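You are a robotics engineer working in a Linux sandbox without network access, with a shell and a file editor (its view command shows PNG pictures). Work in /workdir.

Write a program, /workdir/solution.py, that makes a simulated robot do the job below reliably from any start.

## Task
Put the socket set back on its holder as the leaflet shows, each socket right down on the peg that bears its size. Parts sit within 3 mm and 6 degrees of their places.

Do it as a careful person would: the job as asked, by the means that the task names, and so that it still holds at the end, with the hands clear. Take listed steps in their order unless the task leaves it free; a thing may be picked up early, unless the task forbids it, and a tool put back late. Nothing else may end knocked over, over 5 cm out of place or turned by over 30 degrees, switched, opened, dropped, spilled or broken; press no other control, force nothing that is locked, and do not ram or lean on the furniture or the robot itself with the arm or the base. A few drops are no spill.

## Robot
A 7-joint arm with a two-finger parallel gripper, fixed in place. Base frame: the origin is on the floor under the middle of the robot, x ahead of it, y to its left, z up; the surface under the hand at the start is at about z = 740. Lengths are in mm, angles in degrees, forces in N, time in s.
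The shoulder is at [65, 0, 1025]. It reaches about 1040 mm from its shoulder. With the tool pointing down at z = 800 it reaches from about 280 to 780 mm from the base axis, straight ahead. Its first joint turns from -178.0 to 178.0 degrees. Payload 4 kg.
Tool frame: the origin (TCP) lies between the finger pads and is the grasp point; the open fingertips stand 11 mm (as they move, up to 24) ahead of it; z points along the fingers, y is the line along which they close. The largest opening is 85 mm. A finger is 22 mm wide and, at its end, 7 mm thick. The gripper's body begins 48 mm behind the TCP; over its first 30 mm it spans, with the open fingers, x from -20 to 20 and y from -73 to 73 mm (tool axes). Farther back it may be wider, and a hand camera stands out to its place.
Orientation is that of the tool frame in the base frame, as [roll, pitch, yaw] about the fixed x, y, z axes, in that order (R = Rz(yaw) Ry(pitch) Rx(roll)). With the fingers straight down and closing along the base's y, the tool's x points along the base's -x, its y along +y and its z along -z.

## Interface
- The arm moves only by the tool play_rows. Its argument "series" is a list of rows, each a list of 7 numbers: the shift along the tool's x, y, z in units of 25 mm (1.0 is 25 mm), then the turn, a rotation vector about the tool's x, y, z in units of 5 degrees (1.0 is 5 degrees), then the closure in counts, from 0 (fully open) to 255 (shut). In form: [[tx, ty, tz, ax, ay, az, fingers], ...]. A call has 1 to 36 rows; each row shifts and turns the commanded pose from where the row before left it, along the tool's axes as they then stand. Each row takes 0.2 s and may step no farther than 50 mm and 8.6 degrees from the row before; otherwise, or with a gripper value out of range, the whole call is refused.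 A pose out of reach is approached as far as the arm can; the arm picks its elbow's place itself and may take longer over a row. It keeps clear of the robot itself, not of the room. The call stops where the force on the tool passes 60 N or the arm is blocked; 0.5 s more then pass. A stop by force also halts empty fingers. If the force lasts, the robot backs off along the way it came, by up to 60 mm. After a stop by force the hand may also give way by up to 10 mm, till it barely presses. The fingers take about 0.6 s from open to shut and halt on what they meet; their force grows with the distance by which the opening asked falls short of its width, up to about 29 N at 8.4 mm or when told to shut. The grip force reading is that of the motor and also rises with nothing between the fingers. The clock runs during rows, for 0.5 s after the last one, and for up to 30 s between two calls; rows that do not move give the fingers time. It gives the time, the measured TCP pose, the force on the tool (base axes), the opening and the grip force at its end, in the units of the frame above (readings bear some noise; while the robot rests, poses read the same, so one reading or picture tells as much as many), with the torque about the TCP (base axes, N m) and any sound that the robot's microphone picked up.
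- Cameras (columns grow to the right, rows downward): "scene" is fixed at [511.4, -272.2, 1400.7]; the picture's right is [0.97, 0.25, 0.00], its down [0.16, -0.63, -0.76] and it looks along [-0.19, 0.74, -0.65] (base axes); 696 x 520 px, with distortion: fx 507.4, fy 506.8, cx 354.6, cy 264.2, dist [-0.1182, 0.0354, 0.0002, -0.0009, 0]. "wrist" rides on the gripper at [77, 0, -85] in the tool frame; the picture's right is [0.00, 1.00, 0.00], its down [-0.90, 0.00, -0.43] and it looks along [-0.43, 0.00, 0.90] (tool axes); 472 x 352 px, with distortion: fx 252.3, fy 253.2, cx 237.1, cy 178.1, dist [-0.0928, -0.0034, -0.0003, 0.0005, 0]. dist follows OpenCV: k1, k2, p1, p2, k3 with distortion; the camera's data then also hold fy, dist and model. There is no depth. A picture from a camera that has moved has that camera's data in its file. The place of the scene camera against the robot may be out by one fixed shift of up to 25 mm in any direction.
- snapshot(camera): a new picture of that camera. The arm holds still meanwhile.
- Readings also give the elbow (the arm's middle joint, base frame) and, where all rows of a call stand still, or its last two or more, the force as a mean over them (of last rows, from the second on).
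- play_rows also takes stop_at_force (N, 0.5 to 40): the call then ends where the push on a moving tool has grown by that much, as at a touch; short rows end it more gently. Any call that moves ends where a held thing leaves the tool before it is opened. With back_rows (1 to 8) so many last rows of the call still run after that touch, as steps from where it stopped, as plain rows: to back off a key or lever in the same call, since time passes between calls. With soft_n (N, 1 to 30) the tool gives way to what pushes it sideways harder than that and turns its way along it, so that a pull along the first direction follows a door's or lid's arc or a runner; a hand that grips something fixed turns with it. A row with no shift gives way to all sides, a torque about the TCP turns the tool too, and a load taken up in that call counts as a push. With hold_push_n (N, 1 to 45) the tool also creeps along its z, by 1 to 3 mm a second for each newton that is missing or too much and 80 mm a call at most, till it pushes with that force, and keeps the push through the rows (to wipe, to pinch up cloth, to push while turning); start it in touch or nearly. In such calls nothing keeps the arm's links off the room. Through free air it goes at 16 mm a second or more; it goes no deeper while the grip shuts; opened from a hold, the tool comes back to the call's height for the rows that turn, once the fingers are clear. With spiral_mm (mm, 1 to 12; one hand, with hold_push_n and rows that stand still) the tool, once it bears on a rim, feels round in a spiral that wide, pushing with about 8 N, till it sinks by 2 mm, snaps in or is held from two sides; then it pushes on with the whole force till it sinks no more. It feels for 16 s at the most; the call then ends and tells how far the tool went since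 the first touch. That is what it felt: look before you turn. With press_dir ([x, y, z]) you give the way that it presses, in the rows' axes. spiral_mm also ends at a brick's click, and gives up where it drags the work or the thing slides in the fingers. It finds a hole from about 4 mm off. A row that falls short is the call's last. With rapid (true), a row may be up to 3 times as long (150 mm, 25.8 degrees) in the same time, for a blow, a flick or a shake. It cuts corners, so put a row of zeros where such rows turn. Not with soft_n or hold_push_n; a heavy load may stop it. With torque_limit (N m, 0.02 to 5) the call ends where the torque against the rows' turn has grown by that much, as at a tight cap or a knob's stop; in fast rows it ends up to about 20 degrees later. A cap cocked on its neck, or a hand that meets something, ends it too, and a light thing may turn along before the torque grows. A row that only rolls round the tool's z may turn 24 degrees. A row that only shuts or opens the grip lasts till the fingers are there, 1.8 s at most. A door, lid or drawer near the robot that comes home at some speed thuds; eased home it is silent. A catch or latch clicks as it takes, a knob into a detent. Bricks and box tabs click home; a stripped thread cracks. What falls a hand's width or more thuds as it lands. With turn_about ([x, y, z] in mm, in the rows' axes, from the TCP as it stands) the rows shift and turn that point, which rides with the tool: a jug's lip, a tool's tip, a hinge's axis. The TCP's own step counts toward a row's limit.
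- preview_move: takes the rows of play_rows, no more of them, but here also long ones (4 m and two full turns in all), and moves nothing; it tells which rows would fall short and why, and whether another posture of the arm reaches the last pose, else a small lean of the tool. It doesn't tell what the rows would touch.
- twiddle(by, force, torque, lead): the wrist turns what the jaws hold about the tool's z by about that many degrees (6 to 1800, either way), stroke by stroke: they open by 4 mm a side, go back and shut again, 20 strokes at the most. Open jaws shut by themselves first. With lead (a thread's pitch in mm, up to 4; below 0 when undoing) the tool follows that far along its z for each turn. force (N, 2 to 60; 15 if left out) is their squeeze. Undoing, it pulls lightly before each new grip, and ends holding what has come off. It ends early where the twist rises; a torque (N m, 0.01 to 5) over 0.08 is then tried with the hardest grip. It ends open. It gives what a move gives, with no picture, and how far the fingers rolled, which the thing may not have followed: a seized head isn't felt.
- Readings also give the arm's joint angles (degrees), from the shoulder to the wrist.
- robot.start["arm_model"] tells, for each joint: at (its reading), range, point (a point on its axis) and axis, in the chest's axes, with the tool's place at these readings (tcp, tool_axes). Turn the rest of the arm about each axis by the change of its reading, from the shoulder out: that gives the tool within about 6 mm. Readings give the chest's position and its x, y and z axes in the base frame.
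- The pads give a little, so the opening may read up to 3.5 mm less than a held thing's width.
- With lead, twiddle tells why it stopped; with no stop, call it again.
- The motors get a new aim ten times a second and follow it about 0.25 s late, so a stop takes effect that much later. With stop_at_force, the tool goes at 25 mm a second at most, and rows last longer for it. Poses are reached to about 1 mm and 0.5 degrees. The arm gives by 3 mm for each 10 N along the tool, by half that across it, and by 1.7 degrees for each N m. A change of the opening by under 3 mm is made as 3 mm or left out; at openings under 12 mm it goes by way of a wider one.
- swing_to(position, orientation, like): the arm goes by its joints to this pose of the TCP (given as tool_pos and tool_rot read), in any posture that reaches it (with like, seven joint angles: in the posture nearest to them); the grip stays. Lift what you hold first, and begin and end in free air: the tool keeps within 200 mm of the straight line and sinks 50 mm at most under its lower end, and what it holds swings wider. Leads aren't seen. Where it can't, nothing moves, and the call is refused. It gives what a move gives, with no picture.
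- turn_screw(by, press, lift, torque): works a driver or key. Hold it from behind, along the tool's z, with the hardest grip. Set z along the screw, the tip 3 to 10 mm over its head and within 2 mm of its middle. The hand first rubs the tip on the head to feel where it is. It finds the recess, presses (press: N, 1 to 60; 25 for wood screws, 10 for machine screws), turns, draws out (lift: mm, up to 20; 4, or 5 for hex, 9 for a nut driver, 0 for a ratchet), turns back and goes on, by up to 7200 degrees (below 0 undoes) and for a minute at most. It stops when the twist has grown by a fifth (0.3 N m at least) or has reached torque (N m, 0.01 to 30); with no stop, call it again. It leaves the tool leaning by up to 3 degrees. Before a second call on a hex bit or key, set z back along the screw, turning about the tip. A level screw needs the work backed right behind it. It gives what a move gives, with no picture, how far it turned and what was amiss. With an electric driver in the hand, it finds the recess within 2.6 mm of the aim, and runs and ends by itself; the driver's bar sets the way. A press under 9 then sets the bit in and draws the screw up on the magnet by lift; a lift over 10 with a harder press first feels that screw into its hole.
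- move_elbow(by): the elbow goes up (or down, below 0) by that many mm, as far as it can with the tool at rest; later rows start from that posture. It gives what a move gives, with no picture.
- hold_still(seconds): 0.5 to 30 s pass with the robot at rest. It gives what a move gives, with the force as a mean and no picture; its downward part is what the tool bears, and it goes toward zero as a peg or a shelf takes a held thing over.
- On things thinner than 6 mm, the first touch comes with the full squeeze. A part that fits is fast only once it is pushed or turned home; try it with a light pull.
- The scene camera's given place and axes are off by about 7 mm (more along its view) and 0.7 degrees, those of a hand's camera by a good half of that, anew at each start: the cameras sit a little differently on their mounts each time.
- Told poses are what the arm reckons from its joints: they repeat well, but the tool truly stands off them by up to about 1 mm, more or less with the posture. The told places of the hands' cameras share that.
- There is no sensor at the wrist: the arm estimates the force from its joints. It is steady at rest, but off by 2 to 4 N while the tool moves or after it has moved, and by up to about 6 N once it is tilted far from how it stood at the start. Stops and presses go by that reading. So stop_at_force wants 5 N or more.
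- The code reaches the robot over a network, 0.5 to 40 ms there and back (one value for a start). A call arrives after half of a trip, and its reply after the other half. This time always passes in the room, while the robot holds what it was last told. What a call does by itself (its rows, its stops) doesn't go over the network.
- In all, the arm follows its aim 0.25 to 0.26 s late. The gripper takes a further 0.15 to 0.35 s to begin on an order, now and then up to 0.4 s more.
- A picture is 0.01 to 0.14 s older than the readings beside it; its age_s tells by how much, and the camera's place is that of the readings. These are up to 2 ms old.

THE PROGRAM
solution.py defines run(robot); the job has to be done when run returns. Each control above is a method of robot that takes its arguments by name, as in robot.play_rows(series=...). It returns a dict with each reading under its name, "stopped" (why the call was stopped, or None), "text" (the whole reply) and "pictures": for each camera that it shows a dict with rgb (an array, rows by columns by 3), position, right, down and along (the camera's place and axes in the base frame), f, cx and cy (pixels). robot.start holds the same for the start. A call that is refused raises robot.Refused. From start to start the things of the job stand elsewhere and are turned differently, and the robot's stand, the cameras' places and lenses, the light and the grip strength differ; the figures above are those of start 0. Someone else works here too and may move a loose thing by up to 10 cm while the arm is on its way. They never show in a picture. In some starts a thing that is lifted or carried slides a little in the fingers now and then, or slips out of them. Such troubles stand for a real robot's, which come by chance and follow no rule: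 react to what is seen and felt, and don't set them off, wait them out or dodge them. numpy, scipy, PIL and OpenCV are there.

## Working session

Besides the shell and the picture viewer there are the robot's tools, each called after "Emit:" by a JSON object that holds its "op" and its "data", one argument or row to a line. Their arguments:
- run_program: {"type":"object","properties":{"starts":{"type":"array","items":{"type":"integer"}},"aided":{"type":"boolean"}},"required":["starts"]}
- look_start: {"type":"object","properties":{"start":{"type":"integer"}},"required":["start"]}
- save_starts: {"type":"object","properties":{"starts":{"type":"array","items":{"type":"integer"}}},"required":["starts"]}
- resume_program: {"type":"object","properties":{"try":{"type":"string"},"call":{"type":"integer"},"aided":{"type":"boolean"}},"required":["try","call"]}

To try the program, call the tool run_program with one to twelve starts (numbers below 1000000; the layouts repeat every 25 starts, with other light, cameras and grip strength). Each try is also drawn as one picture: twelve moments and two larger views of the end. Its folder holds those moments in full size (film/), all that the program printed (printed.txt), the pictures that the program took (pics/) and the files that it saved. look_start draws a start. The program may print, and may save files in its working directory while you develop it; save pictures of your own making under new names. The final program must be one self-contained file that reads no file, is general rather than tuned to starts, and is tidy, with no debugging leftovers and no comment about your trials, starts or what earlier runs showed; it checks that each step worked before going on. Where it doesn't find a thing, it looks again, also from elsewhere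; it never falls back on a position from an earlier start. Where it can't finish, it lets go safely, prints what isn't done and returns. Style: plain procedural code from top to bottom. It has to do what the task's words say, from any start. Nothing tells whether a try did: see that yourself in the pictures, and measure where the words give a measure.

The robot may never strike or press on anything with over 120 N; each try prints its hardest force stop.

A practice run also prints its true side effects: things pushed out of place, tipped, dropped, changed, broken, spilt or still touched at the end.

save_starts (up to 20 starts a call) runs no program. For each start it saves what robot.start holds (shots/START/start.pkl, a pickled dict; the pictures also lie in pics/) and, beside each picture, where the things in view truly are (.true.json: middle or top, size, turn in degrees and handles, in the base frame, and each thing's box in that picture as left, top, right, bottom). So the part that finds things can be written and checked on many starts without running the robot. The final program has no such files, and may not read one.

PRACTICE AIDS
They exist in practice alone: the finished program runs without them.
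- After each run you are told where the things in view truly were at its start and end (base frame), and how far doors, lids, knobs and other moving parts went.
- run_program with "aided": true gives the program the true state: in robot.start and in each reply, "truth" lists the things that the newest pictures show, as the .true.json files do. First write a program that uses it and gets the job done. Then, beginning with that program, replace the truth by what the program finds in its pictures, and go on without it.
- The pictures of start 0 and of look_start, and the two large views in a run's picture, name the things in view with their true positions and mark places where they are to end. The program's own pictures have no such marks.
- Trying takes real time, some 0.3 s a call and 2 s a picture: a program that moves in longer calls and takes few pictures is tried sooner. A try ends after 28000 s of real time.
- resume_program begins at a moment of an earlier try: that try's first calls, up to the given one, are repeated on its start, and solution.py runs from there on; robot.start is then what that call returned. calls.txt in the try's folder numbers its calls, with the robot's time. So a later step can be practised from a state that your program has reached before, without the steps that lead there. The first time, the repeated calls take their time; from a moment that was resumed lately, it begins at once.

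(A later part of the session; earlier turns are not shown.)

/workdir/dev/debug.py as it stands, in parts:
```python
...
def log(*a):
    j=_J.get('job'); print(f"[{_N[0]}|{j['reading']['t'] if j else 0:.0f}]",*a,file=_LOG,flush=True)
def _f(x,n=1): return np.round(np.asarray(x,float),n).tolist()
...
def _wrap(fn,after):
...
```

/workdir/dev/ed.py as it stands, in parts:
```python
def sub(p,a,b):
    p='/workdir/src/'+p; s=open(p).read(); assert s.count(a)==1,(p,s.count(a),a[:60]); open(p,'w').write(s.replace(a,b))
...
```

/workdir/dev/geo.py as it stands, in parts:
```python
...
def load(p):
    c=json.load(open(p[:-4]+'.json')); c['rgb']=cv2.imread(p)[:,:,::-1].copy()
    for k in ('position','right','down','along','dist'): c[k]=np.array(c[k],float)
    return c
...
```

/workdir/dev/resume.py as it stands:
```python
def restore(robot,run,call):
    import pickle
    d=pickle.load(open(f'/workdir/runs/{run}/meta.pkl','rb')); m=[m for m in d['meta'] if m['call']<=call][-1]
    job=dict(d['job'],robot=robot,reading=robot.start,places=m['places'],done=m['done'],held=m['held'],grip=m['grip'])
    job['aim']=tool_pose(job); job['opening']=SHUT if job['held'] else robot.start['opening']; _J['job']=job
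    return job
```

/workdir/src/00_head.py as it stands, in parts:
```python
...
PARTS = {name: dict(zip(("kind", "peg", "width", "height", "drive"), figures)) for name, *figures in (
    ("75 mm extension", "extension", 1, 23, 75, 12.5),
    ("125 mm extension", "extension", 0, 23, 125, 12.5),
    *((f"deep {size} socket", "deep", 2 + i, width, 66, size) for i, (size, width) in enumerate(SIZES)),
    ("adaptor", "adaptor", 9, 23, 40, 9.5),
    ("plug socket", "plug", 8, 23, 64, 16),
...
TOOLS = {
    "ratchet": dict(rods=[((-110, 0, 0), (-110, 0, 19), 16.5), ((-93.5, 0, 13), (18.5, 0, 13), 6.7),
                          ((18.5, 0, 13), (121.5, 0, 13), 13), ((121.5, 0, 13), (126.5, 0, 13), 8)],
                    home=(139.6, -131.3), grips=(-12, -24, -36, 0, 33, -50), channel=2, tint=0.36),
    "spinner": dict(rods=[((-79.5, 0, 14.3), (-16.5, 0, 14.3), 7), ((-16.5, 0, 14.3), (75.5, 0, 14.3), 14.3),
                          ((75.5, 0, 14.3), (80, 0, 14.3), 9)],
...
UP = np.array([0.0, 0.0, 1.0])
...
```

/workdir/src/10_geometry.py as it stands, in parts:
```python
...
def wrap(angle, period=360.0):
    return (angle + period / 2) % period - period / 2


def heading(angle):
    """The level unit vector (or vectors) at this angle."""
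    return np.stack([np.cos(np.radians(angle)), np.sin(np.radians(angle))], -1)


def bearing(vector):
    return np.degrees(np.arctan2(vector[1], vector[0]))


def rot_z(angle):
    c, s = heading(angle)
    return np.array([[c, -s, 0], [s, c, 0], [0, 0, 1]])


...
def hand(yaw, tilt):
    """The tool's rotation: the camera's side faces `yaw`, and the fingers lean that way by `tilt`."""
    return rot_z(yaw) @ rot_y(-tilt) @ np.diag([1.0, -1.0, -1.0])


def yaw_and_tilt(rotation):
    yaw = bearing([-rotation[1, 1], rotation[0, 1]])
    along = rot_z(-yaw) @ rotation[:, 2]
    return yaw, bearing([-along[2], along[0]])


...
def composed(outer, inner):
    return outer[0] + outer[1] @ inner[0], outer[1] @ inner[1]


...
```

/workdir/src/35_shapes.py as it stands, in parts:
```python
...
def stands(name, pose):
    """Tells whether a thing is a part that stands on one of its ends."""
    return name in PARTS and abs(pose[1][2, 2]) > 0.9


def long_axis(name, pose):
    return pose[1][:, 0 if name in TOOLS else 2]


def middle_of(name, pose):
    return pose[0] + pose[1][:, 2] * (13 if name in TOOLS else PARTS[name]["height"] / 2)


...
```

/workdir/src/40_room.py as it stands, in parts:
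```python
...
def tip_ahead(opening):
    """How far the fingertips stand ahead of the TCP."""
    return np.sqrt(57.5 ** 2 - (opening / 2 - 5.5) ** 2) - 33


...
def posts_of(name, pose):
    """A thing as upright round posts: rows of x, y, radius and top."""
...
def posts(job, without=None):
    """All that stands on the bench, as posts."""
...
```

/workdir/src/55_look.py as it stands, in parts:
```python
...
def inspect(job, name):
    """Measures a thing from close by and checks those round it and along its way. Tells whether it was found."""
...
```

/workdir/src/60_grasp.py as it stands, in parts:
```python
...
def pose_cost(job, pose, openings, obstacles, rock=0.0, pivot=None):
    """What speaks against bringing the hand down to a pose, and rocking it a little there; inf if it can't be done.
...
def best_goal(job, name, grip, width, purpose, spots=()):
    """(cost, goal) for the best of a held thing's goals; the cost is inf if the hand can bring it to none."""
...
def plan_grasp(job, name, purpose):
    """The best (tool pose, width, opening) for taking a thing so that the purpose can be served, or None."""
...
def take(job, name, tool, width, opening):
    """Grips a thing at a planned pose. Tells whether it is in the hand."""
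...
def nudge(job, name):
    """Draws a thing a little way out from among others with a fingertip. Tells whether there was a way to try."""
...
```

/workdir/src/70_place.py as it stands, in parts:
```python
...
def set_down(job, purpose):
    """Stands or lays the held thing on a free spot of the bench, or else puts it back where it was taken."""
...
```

```bash
cd /workdir && cat src/60_grasp.py src/70_place.py src/90_run.py; cat dev/common.py dev/debug.py dev/resume.py dev/brief.sh dev/show.sh dev/lib.py
```

```text
# ---------------------------------------------------------------- choosing grips and places

def width_at(name, along):
    """A thing's greatest diameter under a pad, at this place along its length."""
    axis = 0 if name in TOOLS else 2
    return max(2 * radius for a, b, radius in rods(name) if a[axis] - 13 < along < b[axis] + 13)


def grips(name, pose):
    """How a thing may go between the pads, best first: (point in its own frame, width, the hand's yaws)."""
    lengthwise = bearing(long_axis(name, pose)) + np.array([0, 180])
    if name in TOOLS:
        return [(np.array([x, 0, 14.0]), width_at(name, x), lengthwise) for x in TOOLS[name]["grips"]]
    kind, _, _, height, _ = PARTS[name].values()
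    if stands(name, pose):
        z = {"extension": height - 35, "adaptor": 21}.get(kind, height - 13 if pose[1][2, 2] > 0 else 13)
        return [(z * UP, width_at(name, z), bearing(pose[1][:, 0]) + np.arange(0, 360, 7.5))]
    across = [(z * UP, width_at(name, z), lengthwise) for z in height * np.array([0.58, 0.75, 0.4, 0.2, 1, 0])]
    aside = unit(np.cross(UP, pose[1][:, 2])) @ pose[1] * (rods(name)[-1][2] + 4)
    by_the_ends = [(height / 2 * UP + share * aside, height, lengthwise + 90) for share in (0, 0.5, -0.5, 1, -1)]
    return across + by_the_ends * (height < OPEN - 8)


def pinch(point, rotation, width):
    """The pose of the tool that has a point well between the ends of the pads, when these are `width` apart."""
    return point - rotation[:, 2] * (tip_ahead(width) - 11), rotation


def pose_cost(job, pose, openings, obstacles, rock=0.0, pivot=None):
    """What speaks against bringing the hand down to a pose, and rocking it a little there; inf if it can't be done.

    The margins are wider while a grip is planned than once the thing is in the hand.
    """
    slack = 2.0 if job["held"] else 0.0
    room, tilt = min(joint_room(pose), joint_room(raised(pose, 50))), yaw_and_tilt(pose[1])[1]
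    if room < -slack or abs(tilt) > 71 + slack or abs(pose[1][2, 1]) > 0.1:
        return np.inf
    poses = [turned(pose, pivot, angle) for angle in (-rock, rock)] if rock else [pose]
    gap = min(clearance(job, placed(hand_points(round(opening)), each), obstacles)
              for each in poses for opening in openings)
    if gap < 1.2 - slack / 2:
        return np.inf
    return 24 / min(gap, 10) + max(0, 12 - room) / 3 + max(0, abs(posture(pose)[6]) - 80) / 20 + abs(tilt) / 16


def tried_before(job, tool):
    """How often the hand has gone for a thing in much this pose."""
    return sum(np.linalg.norm(tool[0] - other[0]) < 10 and np.trace(tool[1].T @ other[1]) > 2.85
               for other in job["tried"])


def grasps(job, name, tilt, purpose):
    """The ways to take a thing where it is with the hand at a tilt, as (cost, tool pose, width, opening).

    A thin part that is to be laid down is taken with the corners of the pads, so that it meets the bench first.
    """
    pose, obstacles, options = job["places"][name], posts(job, name), []
    own = np.array(posts_of(name, pose), np.float32)
    aside = np.sign(tilt) * max(0.0, 17 - PARTS[name]["width"] / 2) if purpose == "lie" and stands(name, pose) else 0
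    for rank, (point, width, yaws) in enumerate(grips(name, pose)):
        palm = hand_points(round(width))
        palm = palm[palm[:, 2] < -45]
        for yaw in yaws:
            rotation = hand(yaw, tilt)
            between_pads = placed(point, pose) - at_height(aside * heading(yaw), 0)
            for penalty, margin, lift in ((0, 7, 0), (3, 4, 0), (4, 6, 3), (6, 4, 3), (9, 2.5, 4.5), (9, 5, 6.5)):
                tool = pinch(between_pads + lift * UP, rotation, width)
                opening = min(width + 2 * margin, OPEN)
                cost = pose_cost(job, tool, (opening, width), obstacles)
                if cost < np.inf and clearance(job, placed(palm, tool), own) > 2:
                    options.append((cost + penalty + 1.5 * rank + 8 * tried_before(job, tool), tool, width, opening))
                if cost < 8 or joint_room(tool) < 0:
                    break
    return sorted(options, key=lambda option: option[0])


def home(job, name, turn=0):
    """The pose in which a thing sits right on the holder."""
    place = TOOLS[name]["home"] if name in TOOLS else PEGS[PARTS[name]["peg"]]
    return at_height(from_frame(job["holder"], place), PLATE), rot_z(job["holder"][2] + turn)


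def free_spots(job, name, near):
    """A few places on the open bench, well within reach and away from its edges, with the most room round them."""
    places, obstacles = job["bench"]["grid"][::5, ::5].reshape(-1, 2), posts(job, name)
    places = places[(inset(job, places) > 35) & (inset(job, places, "whole") > 65)]
    room = np.min([inset(job, places) + 25, inset(job, places, "whole") - 25, room_at(places, obstacles)], 0)
    worth = (np.minimum(room, 100) - np.maximum(abs(np.linalg.norm(places - SHOULDER[:2], axis=1) - 510) - 70, 0) / 2
             - np.linalg.norm(places - near[:2], axis=1) / 20)
    spots = []
    for place in places[np.argsort(-worth)]:
        if len(spots) < 8 and all(np.linalg.norm(place - spot) > 55 for spot in spots):
            spots.append(place)
    return spots


def goals(job, name, grip, purpose, spots):
    """Where a thing that is held at `grip` may go: to its "home", or to "stand" or "lie" on one of the spots."""
    if purpose == "home":
        return [home(job, name, turn) for turn in range(0, 90 if name in TOOLS else 360, 90)]
    x, y, z = long_axis(name, grip)
    if abs(y) > 0.5:
        tilt = 0
    else:
        tilt = wrap(90 - bearing([x, -z])) if purpose == "stand" else wrap(-bearing([x, -z]) - 15, 180) + 15
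    poses = []
    for spot, turn in itertools.product(spots, range(-120, 121, 30)):
        rotation = hand(outwards(spot) + turn, tilt) @ grip[1]
        level = resting(name, spot, TABLE, 0, 90 * (purpose == "lie" and name in PARTS))
        pose = middle_of(name, level) - middle_of(name, (0, rotation)), rotation
        if (purpose == "lie" or rotation[2, 2] > 0.99) and inset(job, placed(body_points(name), pose)).min() > 15:
            poses.append(pose)
    return poses


def righting_cost(job, name, pose, obstacles):
    """What speaks against taking a lying part with the fingers leaning towards its foot, as standing it up needs."""
    point, width, (to_top, to_foot) = grips(name, pose)[0]
    return min(pose_cost(job, pinch(placed(point, pose) + 10 * UP, rotation, width), (width + 14,), obstacles)
               for rotation in (hand(to_foot, 42), hand(to_top, -42)))


def best_goal(job, name, grip, width, purpose, spots=()):
    """(cost, goal) for the best of a held thing's goals; the cost is inf if the hand can bring it to none."""
    best, obstacles = (np.inf, None), posts(job, name)
    rock = 5 * (purpose == "home" and name in PARTS)
    for goal in goals(job, name, grip, purpose, spots):
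        cost = pose_cost(job, composed(goal, inverse(grip)), (width + 7,), obstacles, rock, goal[0])
        if purpose != "home" and cost < best[0]:
            gap = room_at(placed(body_points(name), goal), obstacles).min()
            cost += 200 / min(gap, 80) - 2.5 if gap > 15 else np.inf
        if purpose == "lie" and name in PARTS and cost < best[0]:
            cost += righting_cost(job, name, goal, obstacles) / 2
        if cost < best[0]:
            best = cost, goal
    return best


def plan_grasp(job, name, purpose):
    """The best (tool pose, width, opening) for taking a thing so that the purpose can be served, or None."""
    best, best_cost, spots = None, np.inf, free_spots(job, name, job["places"][name][0])
    for tilt in (0, 5, 10, -10, 15, 20, -20, 28, -28, 35, -35, 42, 55, 62):
        for cost, tool, width, opening in grasps(job, name, tilt, purpose)[:48]:
            if cost + 2.4 >= best_cost:
                break
            cost += best_goal(job, name, composed(inverse(tool), job["places"][name]), width, purpose, spots)[0]
            if cost < best_cost:
                best, best_cost = (tool, width, opening), cost
        if best_cost < 6.5 + abs(tilt) / 8:
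            break
    return best


def press_pose(job, name, point, opening, stroke=0 * UP):
    """The best pose in which the fingertips bear on a point of a thing and can go on by a stroke, or None."""
    obstacles, options = posts(job, name), []
    for turn, tilt in itertools.product(range(-180, 180, 15), (0, 5, 10, 20, 30)):
        rotation = hand(yaw_and_tilt(job["aim"][1])[0] + turn, tilt)
        tool = point - rotation[:, 2] * tip_ahead(opening) + 11 * heading(tilt)[1] * UP, rotation
        cost = max(pose_cost(job, (tool[0] + share * stroke, rotation), (opening,), obstacles) for share in (0, 1))
        options.append((cost + abs(turn) / 30 + tilt, tool))
    cost, tool = min(options, key=lambda option: option[0])
    return tool if cost < np.inf else None


def shifted_cost(job, name, shift):
    """The cost of the best grasp on a thing once it has slid by a shift; inf if there is none, or if it can't."""
    pose, obstacles = job["places"][name], posts(job, name)
    body = placed(body_points(name), pose)
    body = body[body[:, 2] > body[:, 2].min() + 4]
    gaps = [clearance(job, body + share * shift, obstacles) for share in np.linspace(0, 1, 7)]
    if min(gaps) < min(gaps[0], 1) - 1:
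        return np.inf
    then = dict(job, places={**job["places"], name: (pose[0] + shift, pose[1])})
    return min((option[0] for tilt in (0, 20, -20, 35, -35) for option in grasps(then, name, tilt, "stand")),
               default=np.inf)


def plan_nudge(job, name):
    """The tool pose and the stroke with which a fingertip draws a hemmed-in thing towards where it can be taken.

    A round thing rolls under the finger and goes half as far, so strokes across it are kept short.
    """
    pose = job["places"][name]
    x, y, _, top = min(posts_of(name, pose), key=lambda post: np.hypot(*(post[:2] - middle_of(name, pose)[:2])) - post[3] / 9)
    along = rot_z(bearing(long_axis(name, pose)))
    for far in (8, 16, 28, 45):
        shifts = at_height(far * heading(np.arange(0, 360, 45)), 0)
        costs = [shifted_cost(job, name, along @ shift) for shift in shifts]
        for shift in shifts[np.argsort(costs)[:np.isfinite(costs).sum()]]:
            rolled = shift * [0, name != "ratchet" and not stands(name, pose), 0]
            share = min(1.3, 8 / max(abs(rolled[1]), 1))
            stroke = along @ (shift + rolled) * share
            for back in (0.5, 0.2):
                tool = press_pose(job, name, [x, y, top] - along @ rolled * share * back, SHUT, stroke)
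                if tool is not None:
                    return tool, stroke
    return None


# ---------------------------------------------------------------- taking and carrying things

def holding(job):
    return abs(job["reading"]["opening"] - job["width"] + 0.5) < 3.5


def let_go(job, opening):
    set_fingers(job, min(opening, OPEN))
    job["held"] = None
    back_off(job, 45)


def seen_in_hand(job):
    """Where the hand's camera shows the top of the held part: how far, across its sight, from where it should be."""
    name, view, tool = job["held"], snapshot(job), tool_pose(job)
    pose = start = composed(tool, job["grip"])
    across = np.cross(tool[1][:, 1], unit(top_of(name, pose) - view["position"]))
    for scale in (1, 0.15):
        pose, _ = search([view], name, pose, [9 * scale * shift_along(across), 5 * scale * SPIN,
                                              (0.5 + scale) * shift_along(tool[1][:, 1])], (19, 3, 5))
    return (pose[0] - start[0]) @ across


def take(job, name, tool, width, opening):
    """Grips a thing at a planned pose. Tells whether it is in the hand."""
    pose = job["places"][name]
    job["tried"].append(tool)
    above = max(top for _, _, _, top in posts_of(name, pose)) - tool[0][2] + 45
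    if not travel(job, raised(tool, above), opening):
        back_off(job)
        return False
    if not still_there(job, [snapshot(job)], name):
        return False
    if not move(job, tool, step=10, stop_at_force=12):
        back_off(job)
        return False
    set_fingers(job, SHUT)
    if abs(job["reading"]["opening"] - width + 0.5) > (3.5 if name in TOOLS or stands(name, pose) else 6):
        let_go(job, opening)
        return False
    job.update(held=name, grip=composed(inverse(tool_pose(job)), pose), width=job["reading"]["opening"] + 0.5,
               spots=free_spots(job, name, pose[0]))
    del job["places"][name]
    return True


def nudge(job, name):
    """Draws a thing a little way out from among others with a fingertip. Tells whether there was a way to try."""
    plan = plan_nudge(job, name)
    if plan is None:
        return False
    tool, stroke = plan
    if travel(job, raised(tool, 30), SHUT) and move(job, raised(tool, 6), step=5, stop_at_force=8):
        if bear_down(job, tool, 5, beyond=9) > -8:
            start = job["aim"]
            play(job, [start] * 3 + line(start, (start[0] + stroke, start[1]), 2.5), hold_push_n=7)
            job["aim"] = tool_pose(job)
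            job["places"][name] = job["places"][name][0] + stroke / 2, job["places"][name][1]
    back_off(job, 45)
    return True


def kept(job):
    """Tells whether the thing is still in the hand. If it has slipped out, it is looked for once it lies still."""
    if holding(job):
        return True
    job["held"] = None
    job["reading"] = job["robot"].hold_still(seconds=3)
    take_stock(job, tool_pose(job)[0])
    return False


def carry(job, goal, above):
    """Brings the held thing over a goal. Tells whether it came there."""
    for _ in range(2):
        arrived = haul(job, raised(composed(goal, inverse(job["grip"])), above))
        if not kept(job) or arrived:
            return job["held"] is not None
        back_off(job, 40)
    return False


# ---------------------------------------------------------------- setting things down

def set_down(job, purpose):
    """Stands or lays the held thing on a free spot of the bench, or else puts it back where it was taken."""
    name = job["held"]
    places = best_goal(job, name, job["grip"], job["width"], purpose, job["spots"])[1], composed(job["tried"][-1], job["grip"])
    goal = next((place for place in places if place is not None and job["held"] and carry(job, place, 30)), None)
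    if not job["held"]:
        return
    tool = raised(job["aim"], TABLE - job["aim"][0][2]) if goal is None else composed(goal, inverse(job["grip"]))
    move(job, raised(tool, 5), step=5, stop_at_force=7)
    bear_down(job, tool, 5, beyond=12)
    if kept(job):
        let_go(job, job["width"] + 14)
        if goal is None:
            take_stock(job, tool[0])
        else:
            job["places"][name] = goal


def push_home(job, name):
    """Presses a part right down on its peg with the fingertips. Tells whether its top then is as low as it should."""
    opening = PARTS[name]["width"] - 16 if PARTS[name]["drive"] > 16 else SHUT
    tool = press_pose(job, name, top_of(name, job["places"][name]), opening)
    high = np.inf
    if tool is not None and travel(job, raised(tool, 22), opening) and move(job, raised(tool, 8), step=8):
        for force, steer in ((24, 0.6), (32, 0.0), (40, 0.0)):
            high = bear_down(job, tool, force, steer=steer, beyond=4)
            if high < 0.7:
                break
    back_off(job, 40)
    return -3.5 < high < 1.2


def put_on_peg(job, name):
    """Works the held part onto its peg and pushes it home. Tells whether it sits right.

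    The square in a socket can lie in three ways under its hexagon, so the other two are tried when it won't go on.
    """
    seen = seen_in_hand(job)
    for turn, force in ((0, 15), (60, 15), (60, 15), (60, 22)) if is_socket(name) else ((0, 15), (0, 22)):
        job["grip"] = composed(job["grip"], (0 * UP, rot_z(turn)))
        _, goal = best_goal(job, name, job["grip"], job["width"], "home")
        if goal is None:
            continue
        if not carry(job, goal, PEG_HEIGHT + 20) or abs(seen_in_hand(job) - seen) > 2.5:
            return False
        tool = composed(goal, inverse(job["grip"]))
        move(job, raised(tool, PEG_HEIGHT + 2), step=6)
        left = bear_down(job, tool, force, goal[0])
        if not kept(job):
            return False
        if left < 6:
            job["places"][name] = goal
            let_go(job, job["width"] + 7)
            return push_home(job, name)
        back_off(job, 20)
    return False


def put_in_cradle(job, name):
    """Lays the held tool in its cradle, feeling a little to and fro where an end catches, and lets go once it is down."""
    goal = home(job, name)
    if not carry(job, goal, CRADLE_HEIGHT + 16):
        return
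    for shift in (0, 1.3, -1.3, 2.6, -2.6):
        tool = composed((goal[0] + shift * long_axis(name, goal), goal[1]), inverse(job["grip"]))
        move(job, raised(tool, CRADLE_HEIGHT + 2), step=8)
        left = bear_down(job, tool, 8)
        if not kept(job):
            return
        if left < 3:
            job["places"][name] = goal
            let_go(job, job["width"] + 7)
            return


# ---------------------------------------------------------------- the job

def purposes(name, pose):
    """What may be done next with a thing, best first."""
    if name in TOOLS:
        return "home", "lie"
    if stands(name, pose):
        return ("home", "stand") if pose[1][2, 2] > 0 else ("lie",)
    return "stand", "lie"


def sits_right(job, name):
    """Tells whether a thing that has just been measured is in its place; a part on its peg is pressed to make sure."""
    pose, goal = job["places"][name], home(job, name)
    off = pose[0] - goal[0]
    if name in TOOLS:
        return np.linalg.norm(off) < 2.4 and np.trace(pose[1].T @ goal[1]) > 2.997
    if pose[1][2, 2] < 0.9 or np.hypot(*off[:2]) > 2.5 or off[2] > 6.5:
        return False
    job["places"][name] = goal
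    if push_home(job, name):
        return True
    job["places"][name] = pose
    return False


def put_back(job, name):
    """Brings a thing to its place, by way of a free spot where it has to be turned up or taken anew."""
    for _ in range(16):
        if not inspect(job, name):
            return False
        if sits_right(job, name):
            return True
        plans = ((purpose, plan_grasp(job, name, purpose)) for purpose in purposes(name, job["places"][name]))
        purpose, plan = next(((purpose, plan) for purpose, plan in plans if plan), (None, None))
        if plan is None and not nudge(job, name):
            return False
        if plan is None or not take(job, name, *plan):
            continue
        if purpose == "home":
            if name in TOOLS:
                put_in_cradle(job, name)
            elif put_on_peg(job, name):
                return True
            purpose = "lie" if name in TOOLS else "stand"
        if job["held"]:
            set_down(job, purpose)
    return False


def check_holder(job):
    """Looks over the holder, and counts what no longer shows in its place as not done."""
    views = [view_from_above(job, place, 300)
             for place in ((30, -150), (30, 0), (150, 0), (270, 0), (270, -150), (150, -110))]
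    job["done"] = {name for name in job["done"] if still_there(job, views, name)}


def run(robot):
    job = dict(robot=robot, reading=robot.start, opening=OPEN, mount=np.zeros(6), places={}, clutter=[], done=set(),
               held=None, tried=[], scans=0)
    job["aim"] = tool_pose(job)
    if survey(job):
        for _ in range(3):
            for name in ORDER:
                if name not in job["done"] and put_back(job, name):
                    job["done"].add(name)
            check_holder(job)
            if len(job["done"]) == len(ORDER):
                print("The socket set is back on its holder.")
                return
    else:
        print("The holder could not be found.")
    print("Not done:", ", ".join(name for name in ORDER if name not in job["done"]))
WORDS={'fourteen':14,'eighteen':18,'twenty-one':21,'twenty-four':24,'twenty-seven':27,'thirty-two':32}
def my_name(n):
    w=n.split()
    if w[0] in('deep','short'): return f'{w[0]} {WORDS[w[1]]} socket'
    return {'tall socket extension':'125 mm extension','low socket extension':'75 mm extension','spark plug socket':'plug socket','drive adaptor':'adaptor','blue ratchet':'ratchet','red spinner':'spinner'}.get(n,n)

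# ---- development logging (not part of the final program)
import time as _time, pickle as _pickle
_LOG=open('log.txt','w'); _T={}; _J={}; _N=[0,0]; _META=[]; _ALL={}
def log(*a):
    j=_J.get('job'); print(f"[{_N[0]}|{j['reading']['t'] if j else 0:.0f}]",*a,file=_LOG,flush=True)
def _f(x,n=1): return np.round(np.asarray(x,float),n).tolist()
class _Robot:
    def __init__(s,r): s.r=r; s.start=r.start; s.Refused=r.Refused
    def __getattr__(s,k):
        f=getattr(s.r,k)
        def g(**kw):
            r=f(**kw); _N[0]+=1; j=_J.get('job')
            if k=='snapshot':
                _N[1]+=1; _T.clear(); _T.update({my_name(t['name']):t for t in r.get('truth') or []}); _ALL.update(_T)
                if j and kw['camera']=='wrist':
                    _META.append(dict(call=_N[0],truth=dict(_T),cam={a:b for a,b in r['pictures']['wrist'].items() if a!='rgb'},reading={a:b for a,b in j['reading'].items() if a not in('pictures','truth')},held=j['held'],grip=j.get('grip'),places=dict(j['places']),done=set(j['done'])))
            elif r.get('stopped') or 'sound' in r['text'].lower() or 'heard' in r['text'].lower(): log('  CALL',k,len(kw.get('series',[])),r.get('stopped'),_f(r['ft_force']),'at',_f(r['tool_pos'],0),'open',r['opening'],[l for l in r['text'].split('\n') if 'sound' in l.lower() or 'heard' in l.lower()])
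            return r
        return g
def _true(name):
    t=_T.get(name)
    return t and (np.array(t['centre']),t['yaw'],t['tilt'])
def _mid(name,pose): return pose[0]+pose[1][:,2]*(PARTS[name]['height']/2 if name in PARTS else {'ratchet':18,'spinner':13}[name])
def _err(name,pose):
    t=_true(name)
    if not t: return ''
    return f"true-est {_f(t[0]-_mid(name,pose))} yaw {wrap(t[1]-bearing(pose[1][:,0]),90):.0f} tilt {t[2]}"
def _wrap(fn,after):
    if fn not in globals(): return
    orig=globals()[fn]
    def g(job,*a,**k):
        _J['job']=job; t=_time.time(); r=orig(job,*a,**k)
        try: m=after(job,a,k,r)
        except Exception as e: m=f'logerr {e!r}'
        if m is not None: log(fn,m)
        return r
    globals()[fn]=g
def _rel(job,g,g0):
    n=job['held']; p=grip_points(n)[0][0]; return f"d {_f(placed(p,g)-placed(p,g0))} r {_f(Rotation.from_matrix(g[1]@g0[1].T).as_rotvec(degrees=True))}"
def _tr(n): t=_ALL.get(n); return t and (t['centre'],t['yaw'],t['tilt'])
exec(_HOOKS)
_run=run
def run(robot):
    try: _run(_Robot(robot))
    finally:
        j=_J.get('job')
        if j: _pickle.dump(dict(meta=_META,job={k:v for k,v in j.items() if k not in('robot','reading')}),open('meta.pkl','wb'))

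def restore(robot,run,call):
    import pickle
    d=pickle.load(open(f'/workdir/runs/{run}/meta.pkl','rb')); m=[m for m in d['meta'] if m['call']<=call][-1]
    job=dict(d['job'],robot=robot,reading=robot.start,places=m['places'],done=m['done'],held=m['held'],grip=m['grip'])
    job['aim']=tool_pose(job); job['opening']=SHUT if job['held'] else robot.start['opening']; _J['job']=job
    return job
#!/bin/bash
for r in "$@"; do echo "--- $r"; dev/show.sh runs/$r 175 | grep -v "take True\|push_home.*True\|plan home tilt [0-9]\+ \|axis 0/90\|^[^ ]* measure \(ratchet\|spinner\)\|take_stock done\|bear_down 15 left -\?[01]\|bear_down 24 left -\?[01]\|bear_down [58] left -\?0"; done
#!/bin/bash
# compact log
grep -v "seen_in_hand\|^$\|bear_down [12][45] left -\?0\|put_back.*True" $1/log.txt | sed 's/\.0\([], ]\)/\1/g; s/ socket//g; s/ mm extension/ext/g; s/, /,/g; s/the commanded pose is now the measured one//; s/plan_grasp/plan/; s/true-est/err/' | cut -c1-${2:-150}
import sys,time,pickle,json,glob
for f in sorted(glob.glob('src/*.py')): exec(compile(open(f).read(),f,'exec'))
exec(open('dev/common.py').read())
np.set_printoptions(suppress=True,linewidth=200,precision=2)
def unraw(v): return dict(v,pixels=v['rgb'].astype(np.float32))
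SETS=['009_start21','010_start22']+[f'011_start{i}' for i in (0,2,5,11,12,15,24,13)]
def data(run):
    d=pickle.load(open(f'cache/{run}.pkl','rb'))
    d['views']=[unraw(v) for v in d['views']]; d['close']={k:[unraw(v) for v in x] for k,x in d['close'].items()}; return d
def uncorrected(v,mount):
    axes=Rotation.from_rotvec(mount[3:],degrees=True).as_matrix().T@v['axes']
    return dict(v,axes=axes,position=v['position']-mount[:3]@axes)
def tile(ims,n,path='/tmp/v.png'):
    ims=[np.clip(np.nan_to_num(i),0,255).astype(np.uint8) for i in ims]; ims=[np.dstack([i]*3) if i.ndim==2 else i for i in ims]
    ims=ims+[ims[0]*0]*(-len(ims)%n)
    cv2.imwrite(path,np.vstack([np.hstack(ims[i:i+n]) for i in range(0,len(ims),n)])[:,:,::-1])
def gam(a,g=.6): return 255*(np.clip(np.nan_to_num(a),0,255)/255.)**g
def top_patch(v,xy,z,half=26,k=4,yaw=0):
    g=np.arange(-half,half,1/k); U,V=np.meshgrid(g,-g); return sample(v,v['pixels'],at_height(from_frame(np.r_[xy,yaw],np.dstack([U,V])),z),0)
NEW=[1,3,4,6,7,8,9,10,14,16,17,18]
def data2(s,run='012'):
    d=pickle.load(open(f'runs/{run}_start{s}/data.pkl','rb'))
    d['views']=[unraw(v) for v in d['views']]; d['close']={k:[unraw(v) for v in x] for k,x in d['close'].items()}; return d
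def load_run(run):
    d=pickle.load(open(f'runs/{run}/meta.pkl','rb')); d['run']=run
    files=sorted(glob.glob(f'runs/{run}/pics/*_wrist.png'),key=lambda f:int(f.split('/')[-1].split('_')[0]))[-len(d['meta']):]
    for m,f in zip(d['meta'],files): m['file']=f
    return d
def raw_view(d,m): return with_edges(prepared(dict(m['cam'],rgb=cv2.imread(m['file'])[:,:,::-1].copy())),m['reading']['opening'])
def view_of(d,m): return corrected(raw_view(d,m),d['job']['mount'])
```

```bash
cd /workdir && ls runs | tail -20 && head -12 runs/024_start1/log.txt | cut -c1-200 && awk 'length>120 {print FILENAME": "FNR": "length}' src/*.py; python -m pyflakes --version; python --version; wc -l runs/024_start1/calls.txt; tail -3 runs/024_start1/calls.txt; cat /tmp/n.py
```

```text
015_start8
016_start8
017_start3
017_start5
018_start3
019_start3
019_start5
020_start5
021_start3
022_start0
022_start1
022_start4
022_start6
022_start7
022_start8
023_start0
024_start1
024_start6
024_start7
024_start8
[2|10] swing SWING True like [26.0, -1.0, 0.0, 102.0, 0.0, 55.0, 0.0] q [8.0, -1.0, -17.0, 101.0, -1.0, 55.0, 1.0]
[63|107] survey True holder [274.18, 631.26, -44.85] mount [3.02, 0.21, -0.99, 0.19, 0.15, -0.18] missing []
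[71|137] measure 75 mm extension 3 views [484.0, 123.0, 778.0] axis 0/90 true-est [-0.6, -2.3, 0.5] yaw -6 tilt 0
[75|143] plan_grasp home tilt 0 q [107.0, 0.0, 36.0, -40.0] width 16 open 30 gap 29.7
[81|152] take True opening 16.3 q [17.0, 38.0, 1.0, 106.0, -1.0, 36.0, -38.0]
[82|152] seen_in_hand 0.8 true-est [0.4, -0.3, 0.5] yaw -6 tilt 0
[84|160] seen_in_hand 0.8 true-est [1.4, 0.8, 0.6] yaw -5 tilt 1
[94|169] bear_down 15 left 0.1 xy [1.1, -0.6] tilt -0 held
[111|184] bear_down 24 left -1.0 xy [0.4, 0.6] tilt 0 tips
[113|185] push_home 75 mm extension True true-est [1.4, -1.9, 0.5] yaw -0 tilt 0
[113|185] put_back 75 mm extension True

src/60_grasp.py: 187: 126
src/70_place.py: 8: 127
src/70_place.py: 64: 122
Python 3.13.15
1438 runs/024_start1/calls.txt
1436 1990.0 s snapshot
1437 1991.5 s swing_to
1438 1991.5 s snapshot
import sys; A=sys.argv[:]; sys.argv=sys.argv[:1]
exec(open('dev/mc2.py').read().split("if __name__=='__main__':\n  seeds=range(int(A")[0].replace('A=sys.argv[:]; ',''))
for seed in map(int,A[1].split(',')):
    s,n,job=scenario(seed); job['aim']=(np.zeros(3),hand(outwards(job['places'][n][0]),0)); out=[]; t=time.time()
    for k in range(6):
        if any_grasp(job,n): out.append('OK'); break
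        p=plan_nudge(job,n)
        if p is None: out.append('NONE'); break
        pose=job['places'][n]; ax=at_height(heading(bearing(long_axis(n,pose))),0); st=p[1]; sh=st if n=='ratchet' else (st+(st@ax)*ax)/2
        out.append(f"{np.linalg.norm(sh):.0f}@{wrap(bearing(sh)-job['holder'][2]):.0f}/t{yaw_and_tilt(p[0][1])[1]:.0f}"); job['places'][n]=pose[0]+sh,pose[1]
    print(seed,n,*out,f'{time.time()-t:.0f}s',flush=True)
python3.13: No module named pyflakes
```

```bash
cd /workdir && cat dev/ed.py && python - <<'E'
exec(open('dev/ed.py').read())
sub('src/60_grasp.py','''    x, y, _, top = min(posts_of(name, pose), key=lambda post: np.hypot(*(post[:2] - middle_of(name, pose)[:2])) - post[3] / 9)
''','''    middle = middle_of(name, pose)[:2]
    x, y, _, top = min(posts_of(name, pose), key=lambda post: np.linalg.norm(post[:2] - middle) - post[3] / 9)
''')
sub('src/70_place.py','''    places = best_goal(job, name, job["grip"], job["width"], purpose, job["spots"])[1], composed(job["tried"][-1], job["grip"])
''','''    places = (best_goal(job, name, job["grip"], job["width"], purpose, job["spots"])[1],
              composed(job["tried"][-1], job["grip"]))
''')
sub('src/70_place.py','''"""Lays the held tool in its cradle, feeling a little to and fro where an end catches, and lets go once it is down."""''','''"""Lays the held tool in its cradle, feeling to and fro where an end catches, and lets go once it is down."""''')
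E
grep -v "^_wrap('swing'\|^_wrap('let_go'" dev/hooks.txt > /tmp/h && echo "" >> /tmp/h && cat >> /tmp/h <<'E'
_wrap('swing',lambda j,a,k,r:None if r else f"SWING FAILED like {_f(a[1],0)} q {_f(j['reading']['joint angles'],0)}")
E
cp /tmp/h dev/hooks.txt
grep -n "swing_to\|snapshot" runs/024_start1/calls.txt | sed -n 55,70p; python - <<'E'
import pickle,numpy as np
d=pickle.load(open('/workdir/runs/024_start1/meta.pkl','rb'))
m=[m for m in d['meta'] if m['call']<=66][-1]
print(m['call'],{k:np.round(v[0],0).tolist() for k,v in m['places'].items()})
E
```

```text
def sub(p,a,b):
    p='/workdir/src/'+p; s=open(p).read(); assert s.count(a)==1,(p,s.count(a),a[:60]); open(p,'w').write(s.replace(a,b))
def cut(p,start,end,new):
    p='/workdir/src/'+p; s=open(p).read(); i=s.index(start); j=s.index(end,i) if end else len(s); open(p,'w').write(s[:i]+new+s[j:])
56:56 97.8 s swing_to
57:57 97.8 s snapshot
58:58 99.9 s swing_to
59:59 99.9 s snapshot
60:60 102.5 s swing_to
61:61 104.9 s swing_to
62:62 107.4 s swing_to
63:63 107.4 s snapshot
64:64 127.5 s swing_to
65:65 129.9 s swing_to
66:66 129.9 s snapshot
67:67 132.6 s swing_to
68:68 135.2 s swing_to
69:69 135.2 s snapshot
70:70 137.0 s swing_to
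71:71 137.1 s snapshot
66 {'spinner': [141.0, 385.0, 740.0], 'ratchet': [259.0, 344.0, 740.0], '75 mm extension': [483.0, 123.0, 740.0], '125 mm extension': [179.0, 590.0, 740.0], 'deep 14 socket': [523.0, 300.0, 740.0], 'deep 18 socket': [95.0, 592.0, 740.0], 'deep 21 socket': [535.0, 391.0, 740.0], 'deep 24 socket': [112.0, 667.0, 740.0], 'deep 27 socket': [282.0, 686.0, 740.0], 'deep 32 socket': [308.0, 197.0, 740.0], 'adaptor': [66.0, 486.0, 740.0], 'plug socket': [171.0, 787.0, 740.0], 'short 14 socket': [603.0, 342.0, 740.0], 'short 18 socket': [500.0, 353.0, 740.0], 'short 21 socket': [455.0, 288.0, 740.0], 'short 24 socket': [216.0, 723.0, 740.0], 'short 27 socket': [379.0, 145.0, 740.0], 'short 32 socket': [-25.0, 645.0, 740.0]}Traceback (most recent call last):
  File "<stdin>", line 2, in <module>
  File "<string>", line 2, in sub
FileNotFoundError: [Errno 2] No such file or directory: '/workdir/src/src/60_grasp.py'
```

```bash
cd /workdir && python - <<'E'
exec(open('dev/ed.py').read())
sub('60_grasp.py','''    x, y, _, top = min(posts_of(name, pose), key=lambda post: np.hypot(*(post[:2] - middle_of(name, pose)[:2])) - post[3] / 9)
''','''    middle = middle_of(name, pose)[:2]
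    x, y, _, top = min(posts_of(name, pose), key=lambda post: np.linalg.norm(post[:2] - middle) - post[3] / 9)
''')
sub('70_place.py','''    places = best_goal(job, name, job["grip"], job["width"], purpose, job["spots"])[1], composed(job["tried"][-1], job["grip"])
''','''    places = (best_goal(job, name, job["grip"], job["width"], purpose, job["spots"])[1],
              composed(job["tried"][-1], job["grip"]))
''')
sub('70_place.py','''"""Lays the held tool in its cradle, feeling a little to and fro where an end catches, and lets go once it is down."""''','''"""Lays the held tool in its cradle, feeling to and fro where an end catches, and lets go once it is down."""''')
E
cat > /tmp/t_nudge.py <<'E'
exec(open('/workdir/dev/resume.py').read()) if False else None
E
cat dev/resume.py > /tmp/t_nudge.py; cat >> /tmp/t_nudge.py <<'E'

_W={}
def shifted_cost(job,name,shift):
    along=rot_z(bearing(long_axis(name,job['places'][name])))
    return 0.0 if np.linalg.norm(along.T@shift-_W['shift'])<1 else np.inf
def press_pose(job, name, point, opening, stroke=0 * UP):
    obstacles, options = posts(job, name), []
    for turn, tilt in itertools.product(range(-180, 180, 15), (_W.get('tilt',0),)):
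        rotation = hand(yaw_and_tilt(job["aim"][1])[0] + turn, tilt)
        tool = point - rotation[:, 2] * tip_ahead(opening) + 11 * heading(tilt)[1] * UP, rotation
        cost = max(pose_cost(job, (tool[0] + share * stroke, rotation), (opening,), obstacles) for share in (0, 1))
        options.append((cost + abs(turn) / 30 + tilt, tool))
    cost, tool = min(options, key=lambda option: option[0])
    return tool if cost < np.inf else None
def _try(job,name,shift,tilt=0):
    _W.update(shift=np.array([*shift,0.0]),tilt=tilt)
    p0=job['places'][name]; along=rot_z(bearing(long_axis(name,p0)))
    r=nudge(job,name); ok=inspect(job,name)
    if not ok: log('LOST',name); return
    p1=job['places'][name]
    log('==',name,'want',shift,'tilt',tilt,r,'got',_f(along.T@(middle_of(name,p1)-middle_of(name,p0))),'turn',_f(wrap(bearing(long_axis(name,p1))-bearing(long_axis(name,p0)),180)),'stands',stands(name,p1))
def _lay(job,name):
    inspect(job,name); plan=plan_grasp(job,name,'lie'); take(job,name,*plan); set_down(job,'lie'); inspect(job,name)
def run(robot):
    job=restore(robot,'024_start1',66)
    n='short 27 socket'
    inspect(job,n); _try(job,n,(16,0)); _try(job,n,(0,8),20)
    _lay(job,n)
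    for s,t in (((16,0),0),((0,8),0),((0,-16),0),((-16,0),20),((0,8),20)): _try(job,n,s,t)
    g0=grips
    globals()['grips']=lambda name,pose: g0(name,pose)[6:] if not stands(name,pose) and name in PARTS and not job['held'] and _W.get('ends') else g0(name,pose)
    _W['ends']=True
    plan=plan_grasp(job,n,'lie'); _W['ends']=False
    if plan and take(job,n,*plan): set_down(job,'lie')
    inspect(job,n)
    n='deep 14 socket'; inspect(job,n); _try(job,n,(16,0))
    _lay(job,n)
    for s,t in (((16,0),0),((0,8),0)): _try(job,n,s,t)
    n='75 mm extension'; _lay(job,n)
    for s,t in (((16,0),0),((0,8),0)): _try(job,n,s,t)
    for n in TOOLS:
        inspect(job,n)
        for s,t in (((16,0),0),((0,8),0)): _try(job,n,s,t)
E
dev/build.sh /tmp/t_nudge.py
```

```text
1979 solution.py
```

Emit:
{"op": "resume_program", "data": {
  "try": "024_start1",
  "call": 66,
  "aided": true
}}

```text
start 1: the program ran to its end; ended at 2393 s after 1356 calls; force stops 1, the hardest at 85 N; side effects: none; picture: runs/025_start1/film.png
truly, at the start (base frame, mm): deep fourteen socket middle [523.0, 298.0, 773.0], turned 144.0 degrees; short fourteen socket middle [603.0, 340.0, 759.0], turned -113.0 degrees; deep eighteen socket middle [96.0, 591.0, 773.0], turned -126.0 degrees; short eighteen socket middle [501.0, 351.0, 759.0], turned 87.0 degrees; deep twenty-one socket middle [535.0, 389.0, 773.0], turned 137.0 degrees; short twenty-one socket middle [456.0, 286.0, 759.0], turned -176.0 degrees; deep twenty-four socket middle [113.0, 666.0, 773.0], turned 153.0 degrees; short twenty-four socket middle [217.0, 722.0, 759.0], turned -18.0 degrees; deep twenty-seven socket middle [283.0, 685.0, 773.0], turned -82.0 degrees; short twenty-seven socket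 middle [378.0, 143.0, 759.0], turned 40.0 degrees; deep thirty-two socket middle [308.0, 195.0, 773.0], turned -65.0 degrees; short thirty-two socket middle [-24.0, 644.0, 759.0], turned 18.0 degrees; tall socket extension middle [180.0, 589.0, 803.0], turned -81.0 degrees; low socket extension middle [483.0, 121.0, 778.0], turned 151.0 degrees; spark plug socket middle [173.0, 786.0, 772.0], turned -16.0 degrees; drive adaptor middle [68.0, 485.0, 760.0], turned -71.0 degrees
truly, at the end (base frame, mm): deep fourteen socket middle [434.0, 204.0, 751.0], turned 120.0 degrees; short fourteen socket middle [603.0, 340.0, 759.0], turned -113.0 degrees; deep eighteen socket middle [96.0, 591.0, 773.0], turned -126.0 degrees; short eighteen socket middle [501.0, 351.0, 759.0], turned 87.0 degrees; deep twenty-one socket middle [535.0, 389.0, 773.0], turned 137.0 degrees; short twenty-one socket middle [456.0, 286.0, 759.0], turned -176.0 degrees; deep twenty-four socket middle [113.0, 666.0, 773.0], turned 153.0 degrees; short twenty-four socket middle [217.0, 722.0, 759.0], turned -18.0 degrees; deep twenty-seven socket middle [283.0, 685.0, 773.0], turned -82.0 degrees; short twenty-seven socket middle [12.0, 553.0, 759.0], turned 35.0 degrees; deep thirty-two socket middle [308.0, 195.0, 773.0], turned -65.0 degrees; short thirty-two socket middle [-24.0, 644.0, 759.0], turned 18.0 degrees; tall socket extension middle [180.0, 589.0, 803.0], turned -81.0 degrees; low socket extension middle [542.0, 266.0, 751.0], turned -19.0 degrees; spark plug socket middle [173.0, 786.0, 772.0], turned -16.0 degrees; drive adaptor middle [68.0, 485.0, 760.0], turned -71.0 degrees
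```

```bash
cd /workdir && dev/show.sh runs/025_start1 190 | grep -v "take_stock done\|plan_nudge\|bear_down 5 left -\?[01]" | head -150
```

```text
[11|144] measure short 27 4 views [378,145,759] axis 0/90 err [-0.2,-1.9,0] yaw 1 tilt 0
[28|165] bear_down 5 left -7.6 xy [0.5,0.4] tilt 0 tips
[37|178] measure short 27 2 views NONE
[96|269]   FIND short 27 NONE true ([366,118,759],-51,90)
[142|340]   FIND short 27 [367,120,759] axis -50/0 true ([366,118,759],-51,90)
[166|392] measure short 27 4 views [366,117,759] axis -48/0 err [0.5,0.7,0] yaw -3 tilt 90
[175|410] == short 27 want (16,0) tilt 0 True got [-12.6,-27.6,0] turn -48.3 stands False
[188|422] bear_down 5 left -7.1 xy [-0.4,0.9] tilt 20 tips
[214|472] measure short 27 4 views NONE
[287|597]   FIND short 27 [392,108,759] axis 126/0 true ([393,107,759],128,90)
[309|645] measure short 27 4 views NONE
[371|748]   FIND short 27 [393,112,759] axis 128/0 true ([393,107,759],128,90)
[393|796] measure short 27 4 views NONE
[456|900]   FIND short 27 [394,108,759] axis 39/0 true ([393,107,759],128,90)
[483|961] measure short 27 4 views [393,108,759] axis -140/-0 err [-0.4,-1.4,0] yaw -2 tilt 90
[489|972] == short 27 want (0,8) tilt 20 True got [25.2,14.9,0] turn 88.2 stands False
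[515|1023] measure short 27 4 views [393,109,759] axis -141/-0 err [-0.3,-1.5,0] yaw -1 tilt 90
[523|1040] plan lie tilt 0 q [125,0,21,21] width 38 open 52 gap 10.2
[530|1055] take True opening 37.6 q [17,34,-0,125,0,21,21]
[539|1071] set_down lie q [84,48,-20,81,18,54,17]
[564|1115] measure short 27 4 views [12,553,759] axis -52/-0 err [1.6,-0.3,0] yaw -3 tilt 90
[611|1194] measure short 27 4 views [19,538,759] axis -53/0 err [1.6,-0.6,0] yaw -2 tilt 90
[620|1210] == short 27 want (16,0) tilt 0 True got [16.7,-4.2,0] turn -0.9 stands False
[656|1267] measure short 27 4 views [26,542,759] axis -52/0 err [1.4,-0.3,0] yaw -3 tilt 90
[665|1282] == short 27 want (0,8) tilt 0 True got [-0,7.8,0] turn 0.3 stands False
[702|1341] measure short 27 4 views [19,538,759] axis -53/0 err [1.5,-1.2,0] yaw -2 tilt 90
[711|1357] == short 27 want (0,-16) tilt 0 True got [-0.5,-7.4,0] turn -0.4 stands False
[745|1410] measure short 27 4 views [8,555,759] axis -50/-0 err [0.4,0.1,0] yaw -5 tilt 90
[754|1425] == short 27 want (-16,0) tilt 20 True got [-20.5,0.7,0] turn 2.7 stands False
[790|1479] measure short 27 4 views [17,563,759] axis -50/-0 err [-0.7,-0.7,0] yaw -5 tilt 90
[799|1494] == short 27 want (0,8) tilt 20 True got [-0.2,12,0] turn 0.4 stands False
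[799|1494] plan lie tilt 0 q [80,12,49,-63] width 38 open 52 gap 10.2
[807|1513] take True opening 37.9 q [89,52,-10,80,10,49,-61]
[815|1522] set_down lie q [90,47,-9,81,8,53,-66]
[842|1572] measure short 27 4 views [12,553,759] axis -49/-0 err [0.1,0,0] yaw -6 tilt 90
[863|1608] measure deep 14 4 views [523,300,773] axis 0/90 err [-0.1,-2.1,0] yaw 1 tilt 0
[904|1662] measure deep 14 6 views [527,301,773] axis 0/90 err [-3.7,-3.5,0] yaw 28 tilt 0
[909|1670] == deep 14 want (16,0) tilt 0 True got [3.6,1.3,0] turn 0 stands True
[919|1685] measure deep 14 4 views [523,300,773] axis 0/90 err [-0,-2.2,0] yaw -1 tilt 0
[923|1689] plan lie tilt 62 q [126,-55,-64,-3] width 22 open 36 gap 14.0
[930|1731] take True opening 22.1 q [59,56,0,127,-55,-63,-3]
[934|1736]   CALL play_rows 14 stopped in row 8: the force on the tool passed its limit at 85 N (the readings are from after the stop);  [-3.4,-0.7,2.8] at [463,435,781] open 21.6 []
[934|1738] swing SWING FAILED like [49,55,0,110,-37,-16,-2] q [39,49,-24,112,-64,-35,28]
[934|1738] haul HAUL FAILED goal [28,53,-0,77,-0,78,-0] q [39,49,-24,112,-64,-35,28]
[947|1755]   CALL play_rows 5 stopped in row 5: the force on the tool changed by as much as was asked; the commanded pose now lies on the row's line,as far along as the tool got [-0.4,-1.3,-
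[949|1758] bear_down 5 left 7.3 xy [0.2,0.4] tilt -28 held
[951|1760] set_down lie q [28,52,-0,76,0,80,-0]
[971|1794] measure deep 14 4 views [418,193,751] axis 31/-0 err [0,-1,0] yaw -1 tilt 90
[1006|1848] measure deep 14 4 views [435,204,751] axis 31/-0 err [0.2,-1.6,0] yaw -1 tilt 90
[1011|1855] == deep 14 want (16,0) tilt 0 True got [19.9,0.4,0] turn -0.4 stands False
[1041|1902] measure deep 14 4 views [433,206,751] axis 30/-0 err [0.7,-1.5,0] yaw 0 tilt 90
[1046|1909] == deep 14 want (0,8) tilt 0 True got [-0.3,2.4,0] turn -0.7 stands False
[1053|1919] measure 75ext 3 views [484,123,778] axis 0/90 err [-0.6,-2.3,0.5] yaw -6 tilt 0
[1057|1925] plan lie tilt -28 q [129,-97,22,-34] width 16 open 30 gap 25.8
[1064|1967] take True opening 16.3 q [-13,37,-17,129,-101,12,-28]
[1086|1994] bear_down 5 left -3 xy [-0.3,0.2] tilt 62 held
[1088|1997] set_down lie q [3,55,-3,126,54,-61,2]
[1112|2042] measure 75ext 4 views [543,279,751] axis -120/-6 err [-1.5,0.1,-1.5] yaw 0 tilt 96
[1127|2064] bear_down 5 left 2.4 xy [0.3,0.1] tilt 0 tips
[1152|2112] measure 75ext 4 views [534,272,751] axis -116/-6 err [-0.5,-2.1,-0.4] yaw -2 tilt 93
[1159|2124] == 75ext want (16,0) tilt 0 True got [10.9,-5.2,-0.1] turn 4 stands False
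[1167|2134] bear_down 5 left 2.4 xy [-0.2,-0.2] tilt 0 tips
[1192|2180] measure 75ext 4 views [542,268,751] axis -117/-6 err [-0.5,-1.7,-0.4] yaw 8 tilt 93
[1199|2192] == 75ext want (0,8) tilt 0 True got [-0,10,0.1] turn -1.3 stands False
[1208|2204] measure_lying ratchet off home [51.8,-83.3] z 740 yaw 1.8
[1208|2204] measure ratchet 3 views [259,344,753] axis -43/0 
[1236|2244] measure_lying ratchet off home [70.1,-81.6] z 740 yaw 1.7
[1236|2244] measure ratchet 3 views [273,332,753] axis -43/0 
[1241|2252] == ratchet want (16,0) tilt 0 True got [18.3,1.1,0] turn -0.2 stands False
[1263|2279] measure_lying ratchet off home [70,-79.8] z 740 yaw 1.5
[1263|2279] measure ratchet 3 views [274,334,753] axis -43/0 
[1268|2288] == ratchet want (0,8) tilt 0 True got [-0,1.8,0] turn -0.1 stands False
[1279|2305] measure_lying spinner off home [-12.4,-95.9] z 740 yaw 179.5
[1279|2305] measure spinner 3 views [141,386,753] axis 135/0 
[1296|2327] bear_down 5 left -2.3 xy [-0.1,-0.3] tilt 0 tips
[1309|2344] measure_lying spinner off home [-31.5,-95.2] z 740 yaw 178.6
[1309|2344] measure spinner 3 views [128,400,753] axis 134/0 
[1315|2353] == spinner want (16,0) tilt 0 True got [19.1,-0.6,0] turn -1 stands False
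[1326|2365] bear_down 5 left -2.4 xy [0.3,0.1] tilt 0 tips
[1339|2383] measure_lying spinner off home [-33,-107.9] z 740 yaw 178.8
[1339|2383] measure spinner 3 views [118,392,753] axis 134/0 
[1345|2393] == spinner want (0,8) tilt 0 True got [1.1,12.7,0] turn 0.2 stands False
```

```bash
cd /workdir && sed -n 994,1004p runs/025_start1/calls.txt; grep -n "^\[93[0-9]\|^\[94[0-9]" runs/025_start1/log.txt | cut -c1-330; ls runs/025_start1; cat /tmp/w.py | head -30
```

```text
994 1726.8 s snapshot
995 1729.4 s play_rows
996 1730.7 s play_rows
997 1732.4 s play_rows
998 1734.2 s swing_to
999 1736.3 s swing_to
1000 1738.4 s play_rows
1001 1739.3 s play_rows
1002 1740.5 s play_rows
1003 1741.7 s swing_to
1004 1743.4 s play_rows
62:[930|1731] take True opening 22.1 q [59.0, 56.0, 0.0, 127.0, -55.0, -63.0, -3.0]
63:[934|1736]   CALL play_rows 14 stopped in row 8: the force on the tool passed its limit at 85 N (the readings are from after the stop); the commanded pose is now the measured one [-3.4, -0.7, 2.8] at [463.0, 435.0, 781.0] open 21.6 []
64:[934|1738] swing SWING FAILED like [49.0, 55.0, 0.0, 110.0, -37.0, -16.0, -2.0] q [39.0, 49.0, -24.0, 112.0, -64.0, -35.0, 28.0]
65:[934|1738] haul HAUL FAILED goal [28.0, 53.0, -0.0, 77.0, -0.0, 78.0, -0.0] q [39.0, 49.0, -24.0, 112.0, -64.0, -35.0, 28.0]
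66:[947|1755]   CALL play_rows 5 stopped in row 5: the force on the tool changed by as much as was asked; the commanded pose now lies on the row's line, as far along as the tool got [-0.4, -1.3, -1.5] at [440.0, 206.0, 776.0] open 21.6 []
67:[949|1758] bear_down 5 left 7.3 xy [0.2, 0.4] tilt -28 held
calls.txt
film
film.png
log.txt
meta.pkl
pics
printed.txt
solution.py
exec(open('dev/lib.py').read())
J=pickle.load(open('cache/jobs.pkl','rb'))
for s in map(int,sys.argv[1:]):
  job=dict(J[s],held=None,tried=[],done=set()); out=[]
  for n in ORDER:
    p=plan_grasp(job,n,'home')
    if p:
        grip=composed(inverse(p[0]),job['places'].pop(n)); job.update(held=n,grip=grip,width=p[1],aim=p[0],reading={'joint angles':posture(p[0])})
        c,g=best_goal(job,n,grip,p[1],'home'); T=raised(composed(g,inverse(grip)),30)
        t=time.time(); way,post=way_round(job,T); t=time.time()-t
        low=[placed(body_points(n),composed(w,grip))[:,2].min()-TABLE for w in way]
        pl=np.mean([on_plate(job,w[0]) for w in way])
        out.append(f"{n[:8]} n{len(way)} h{np.mean(low):.0f}/{max(low):.0f} pl{pl:.1f} {t:.1f}s")
    job['held']=None; job['places'][n]=home(job,n); job['done'].add(n)
  print(s,' | '.join(out))
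```

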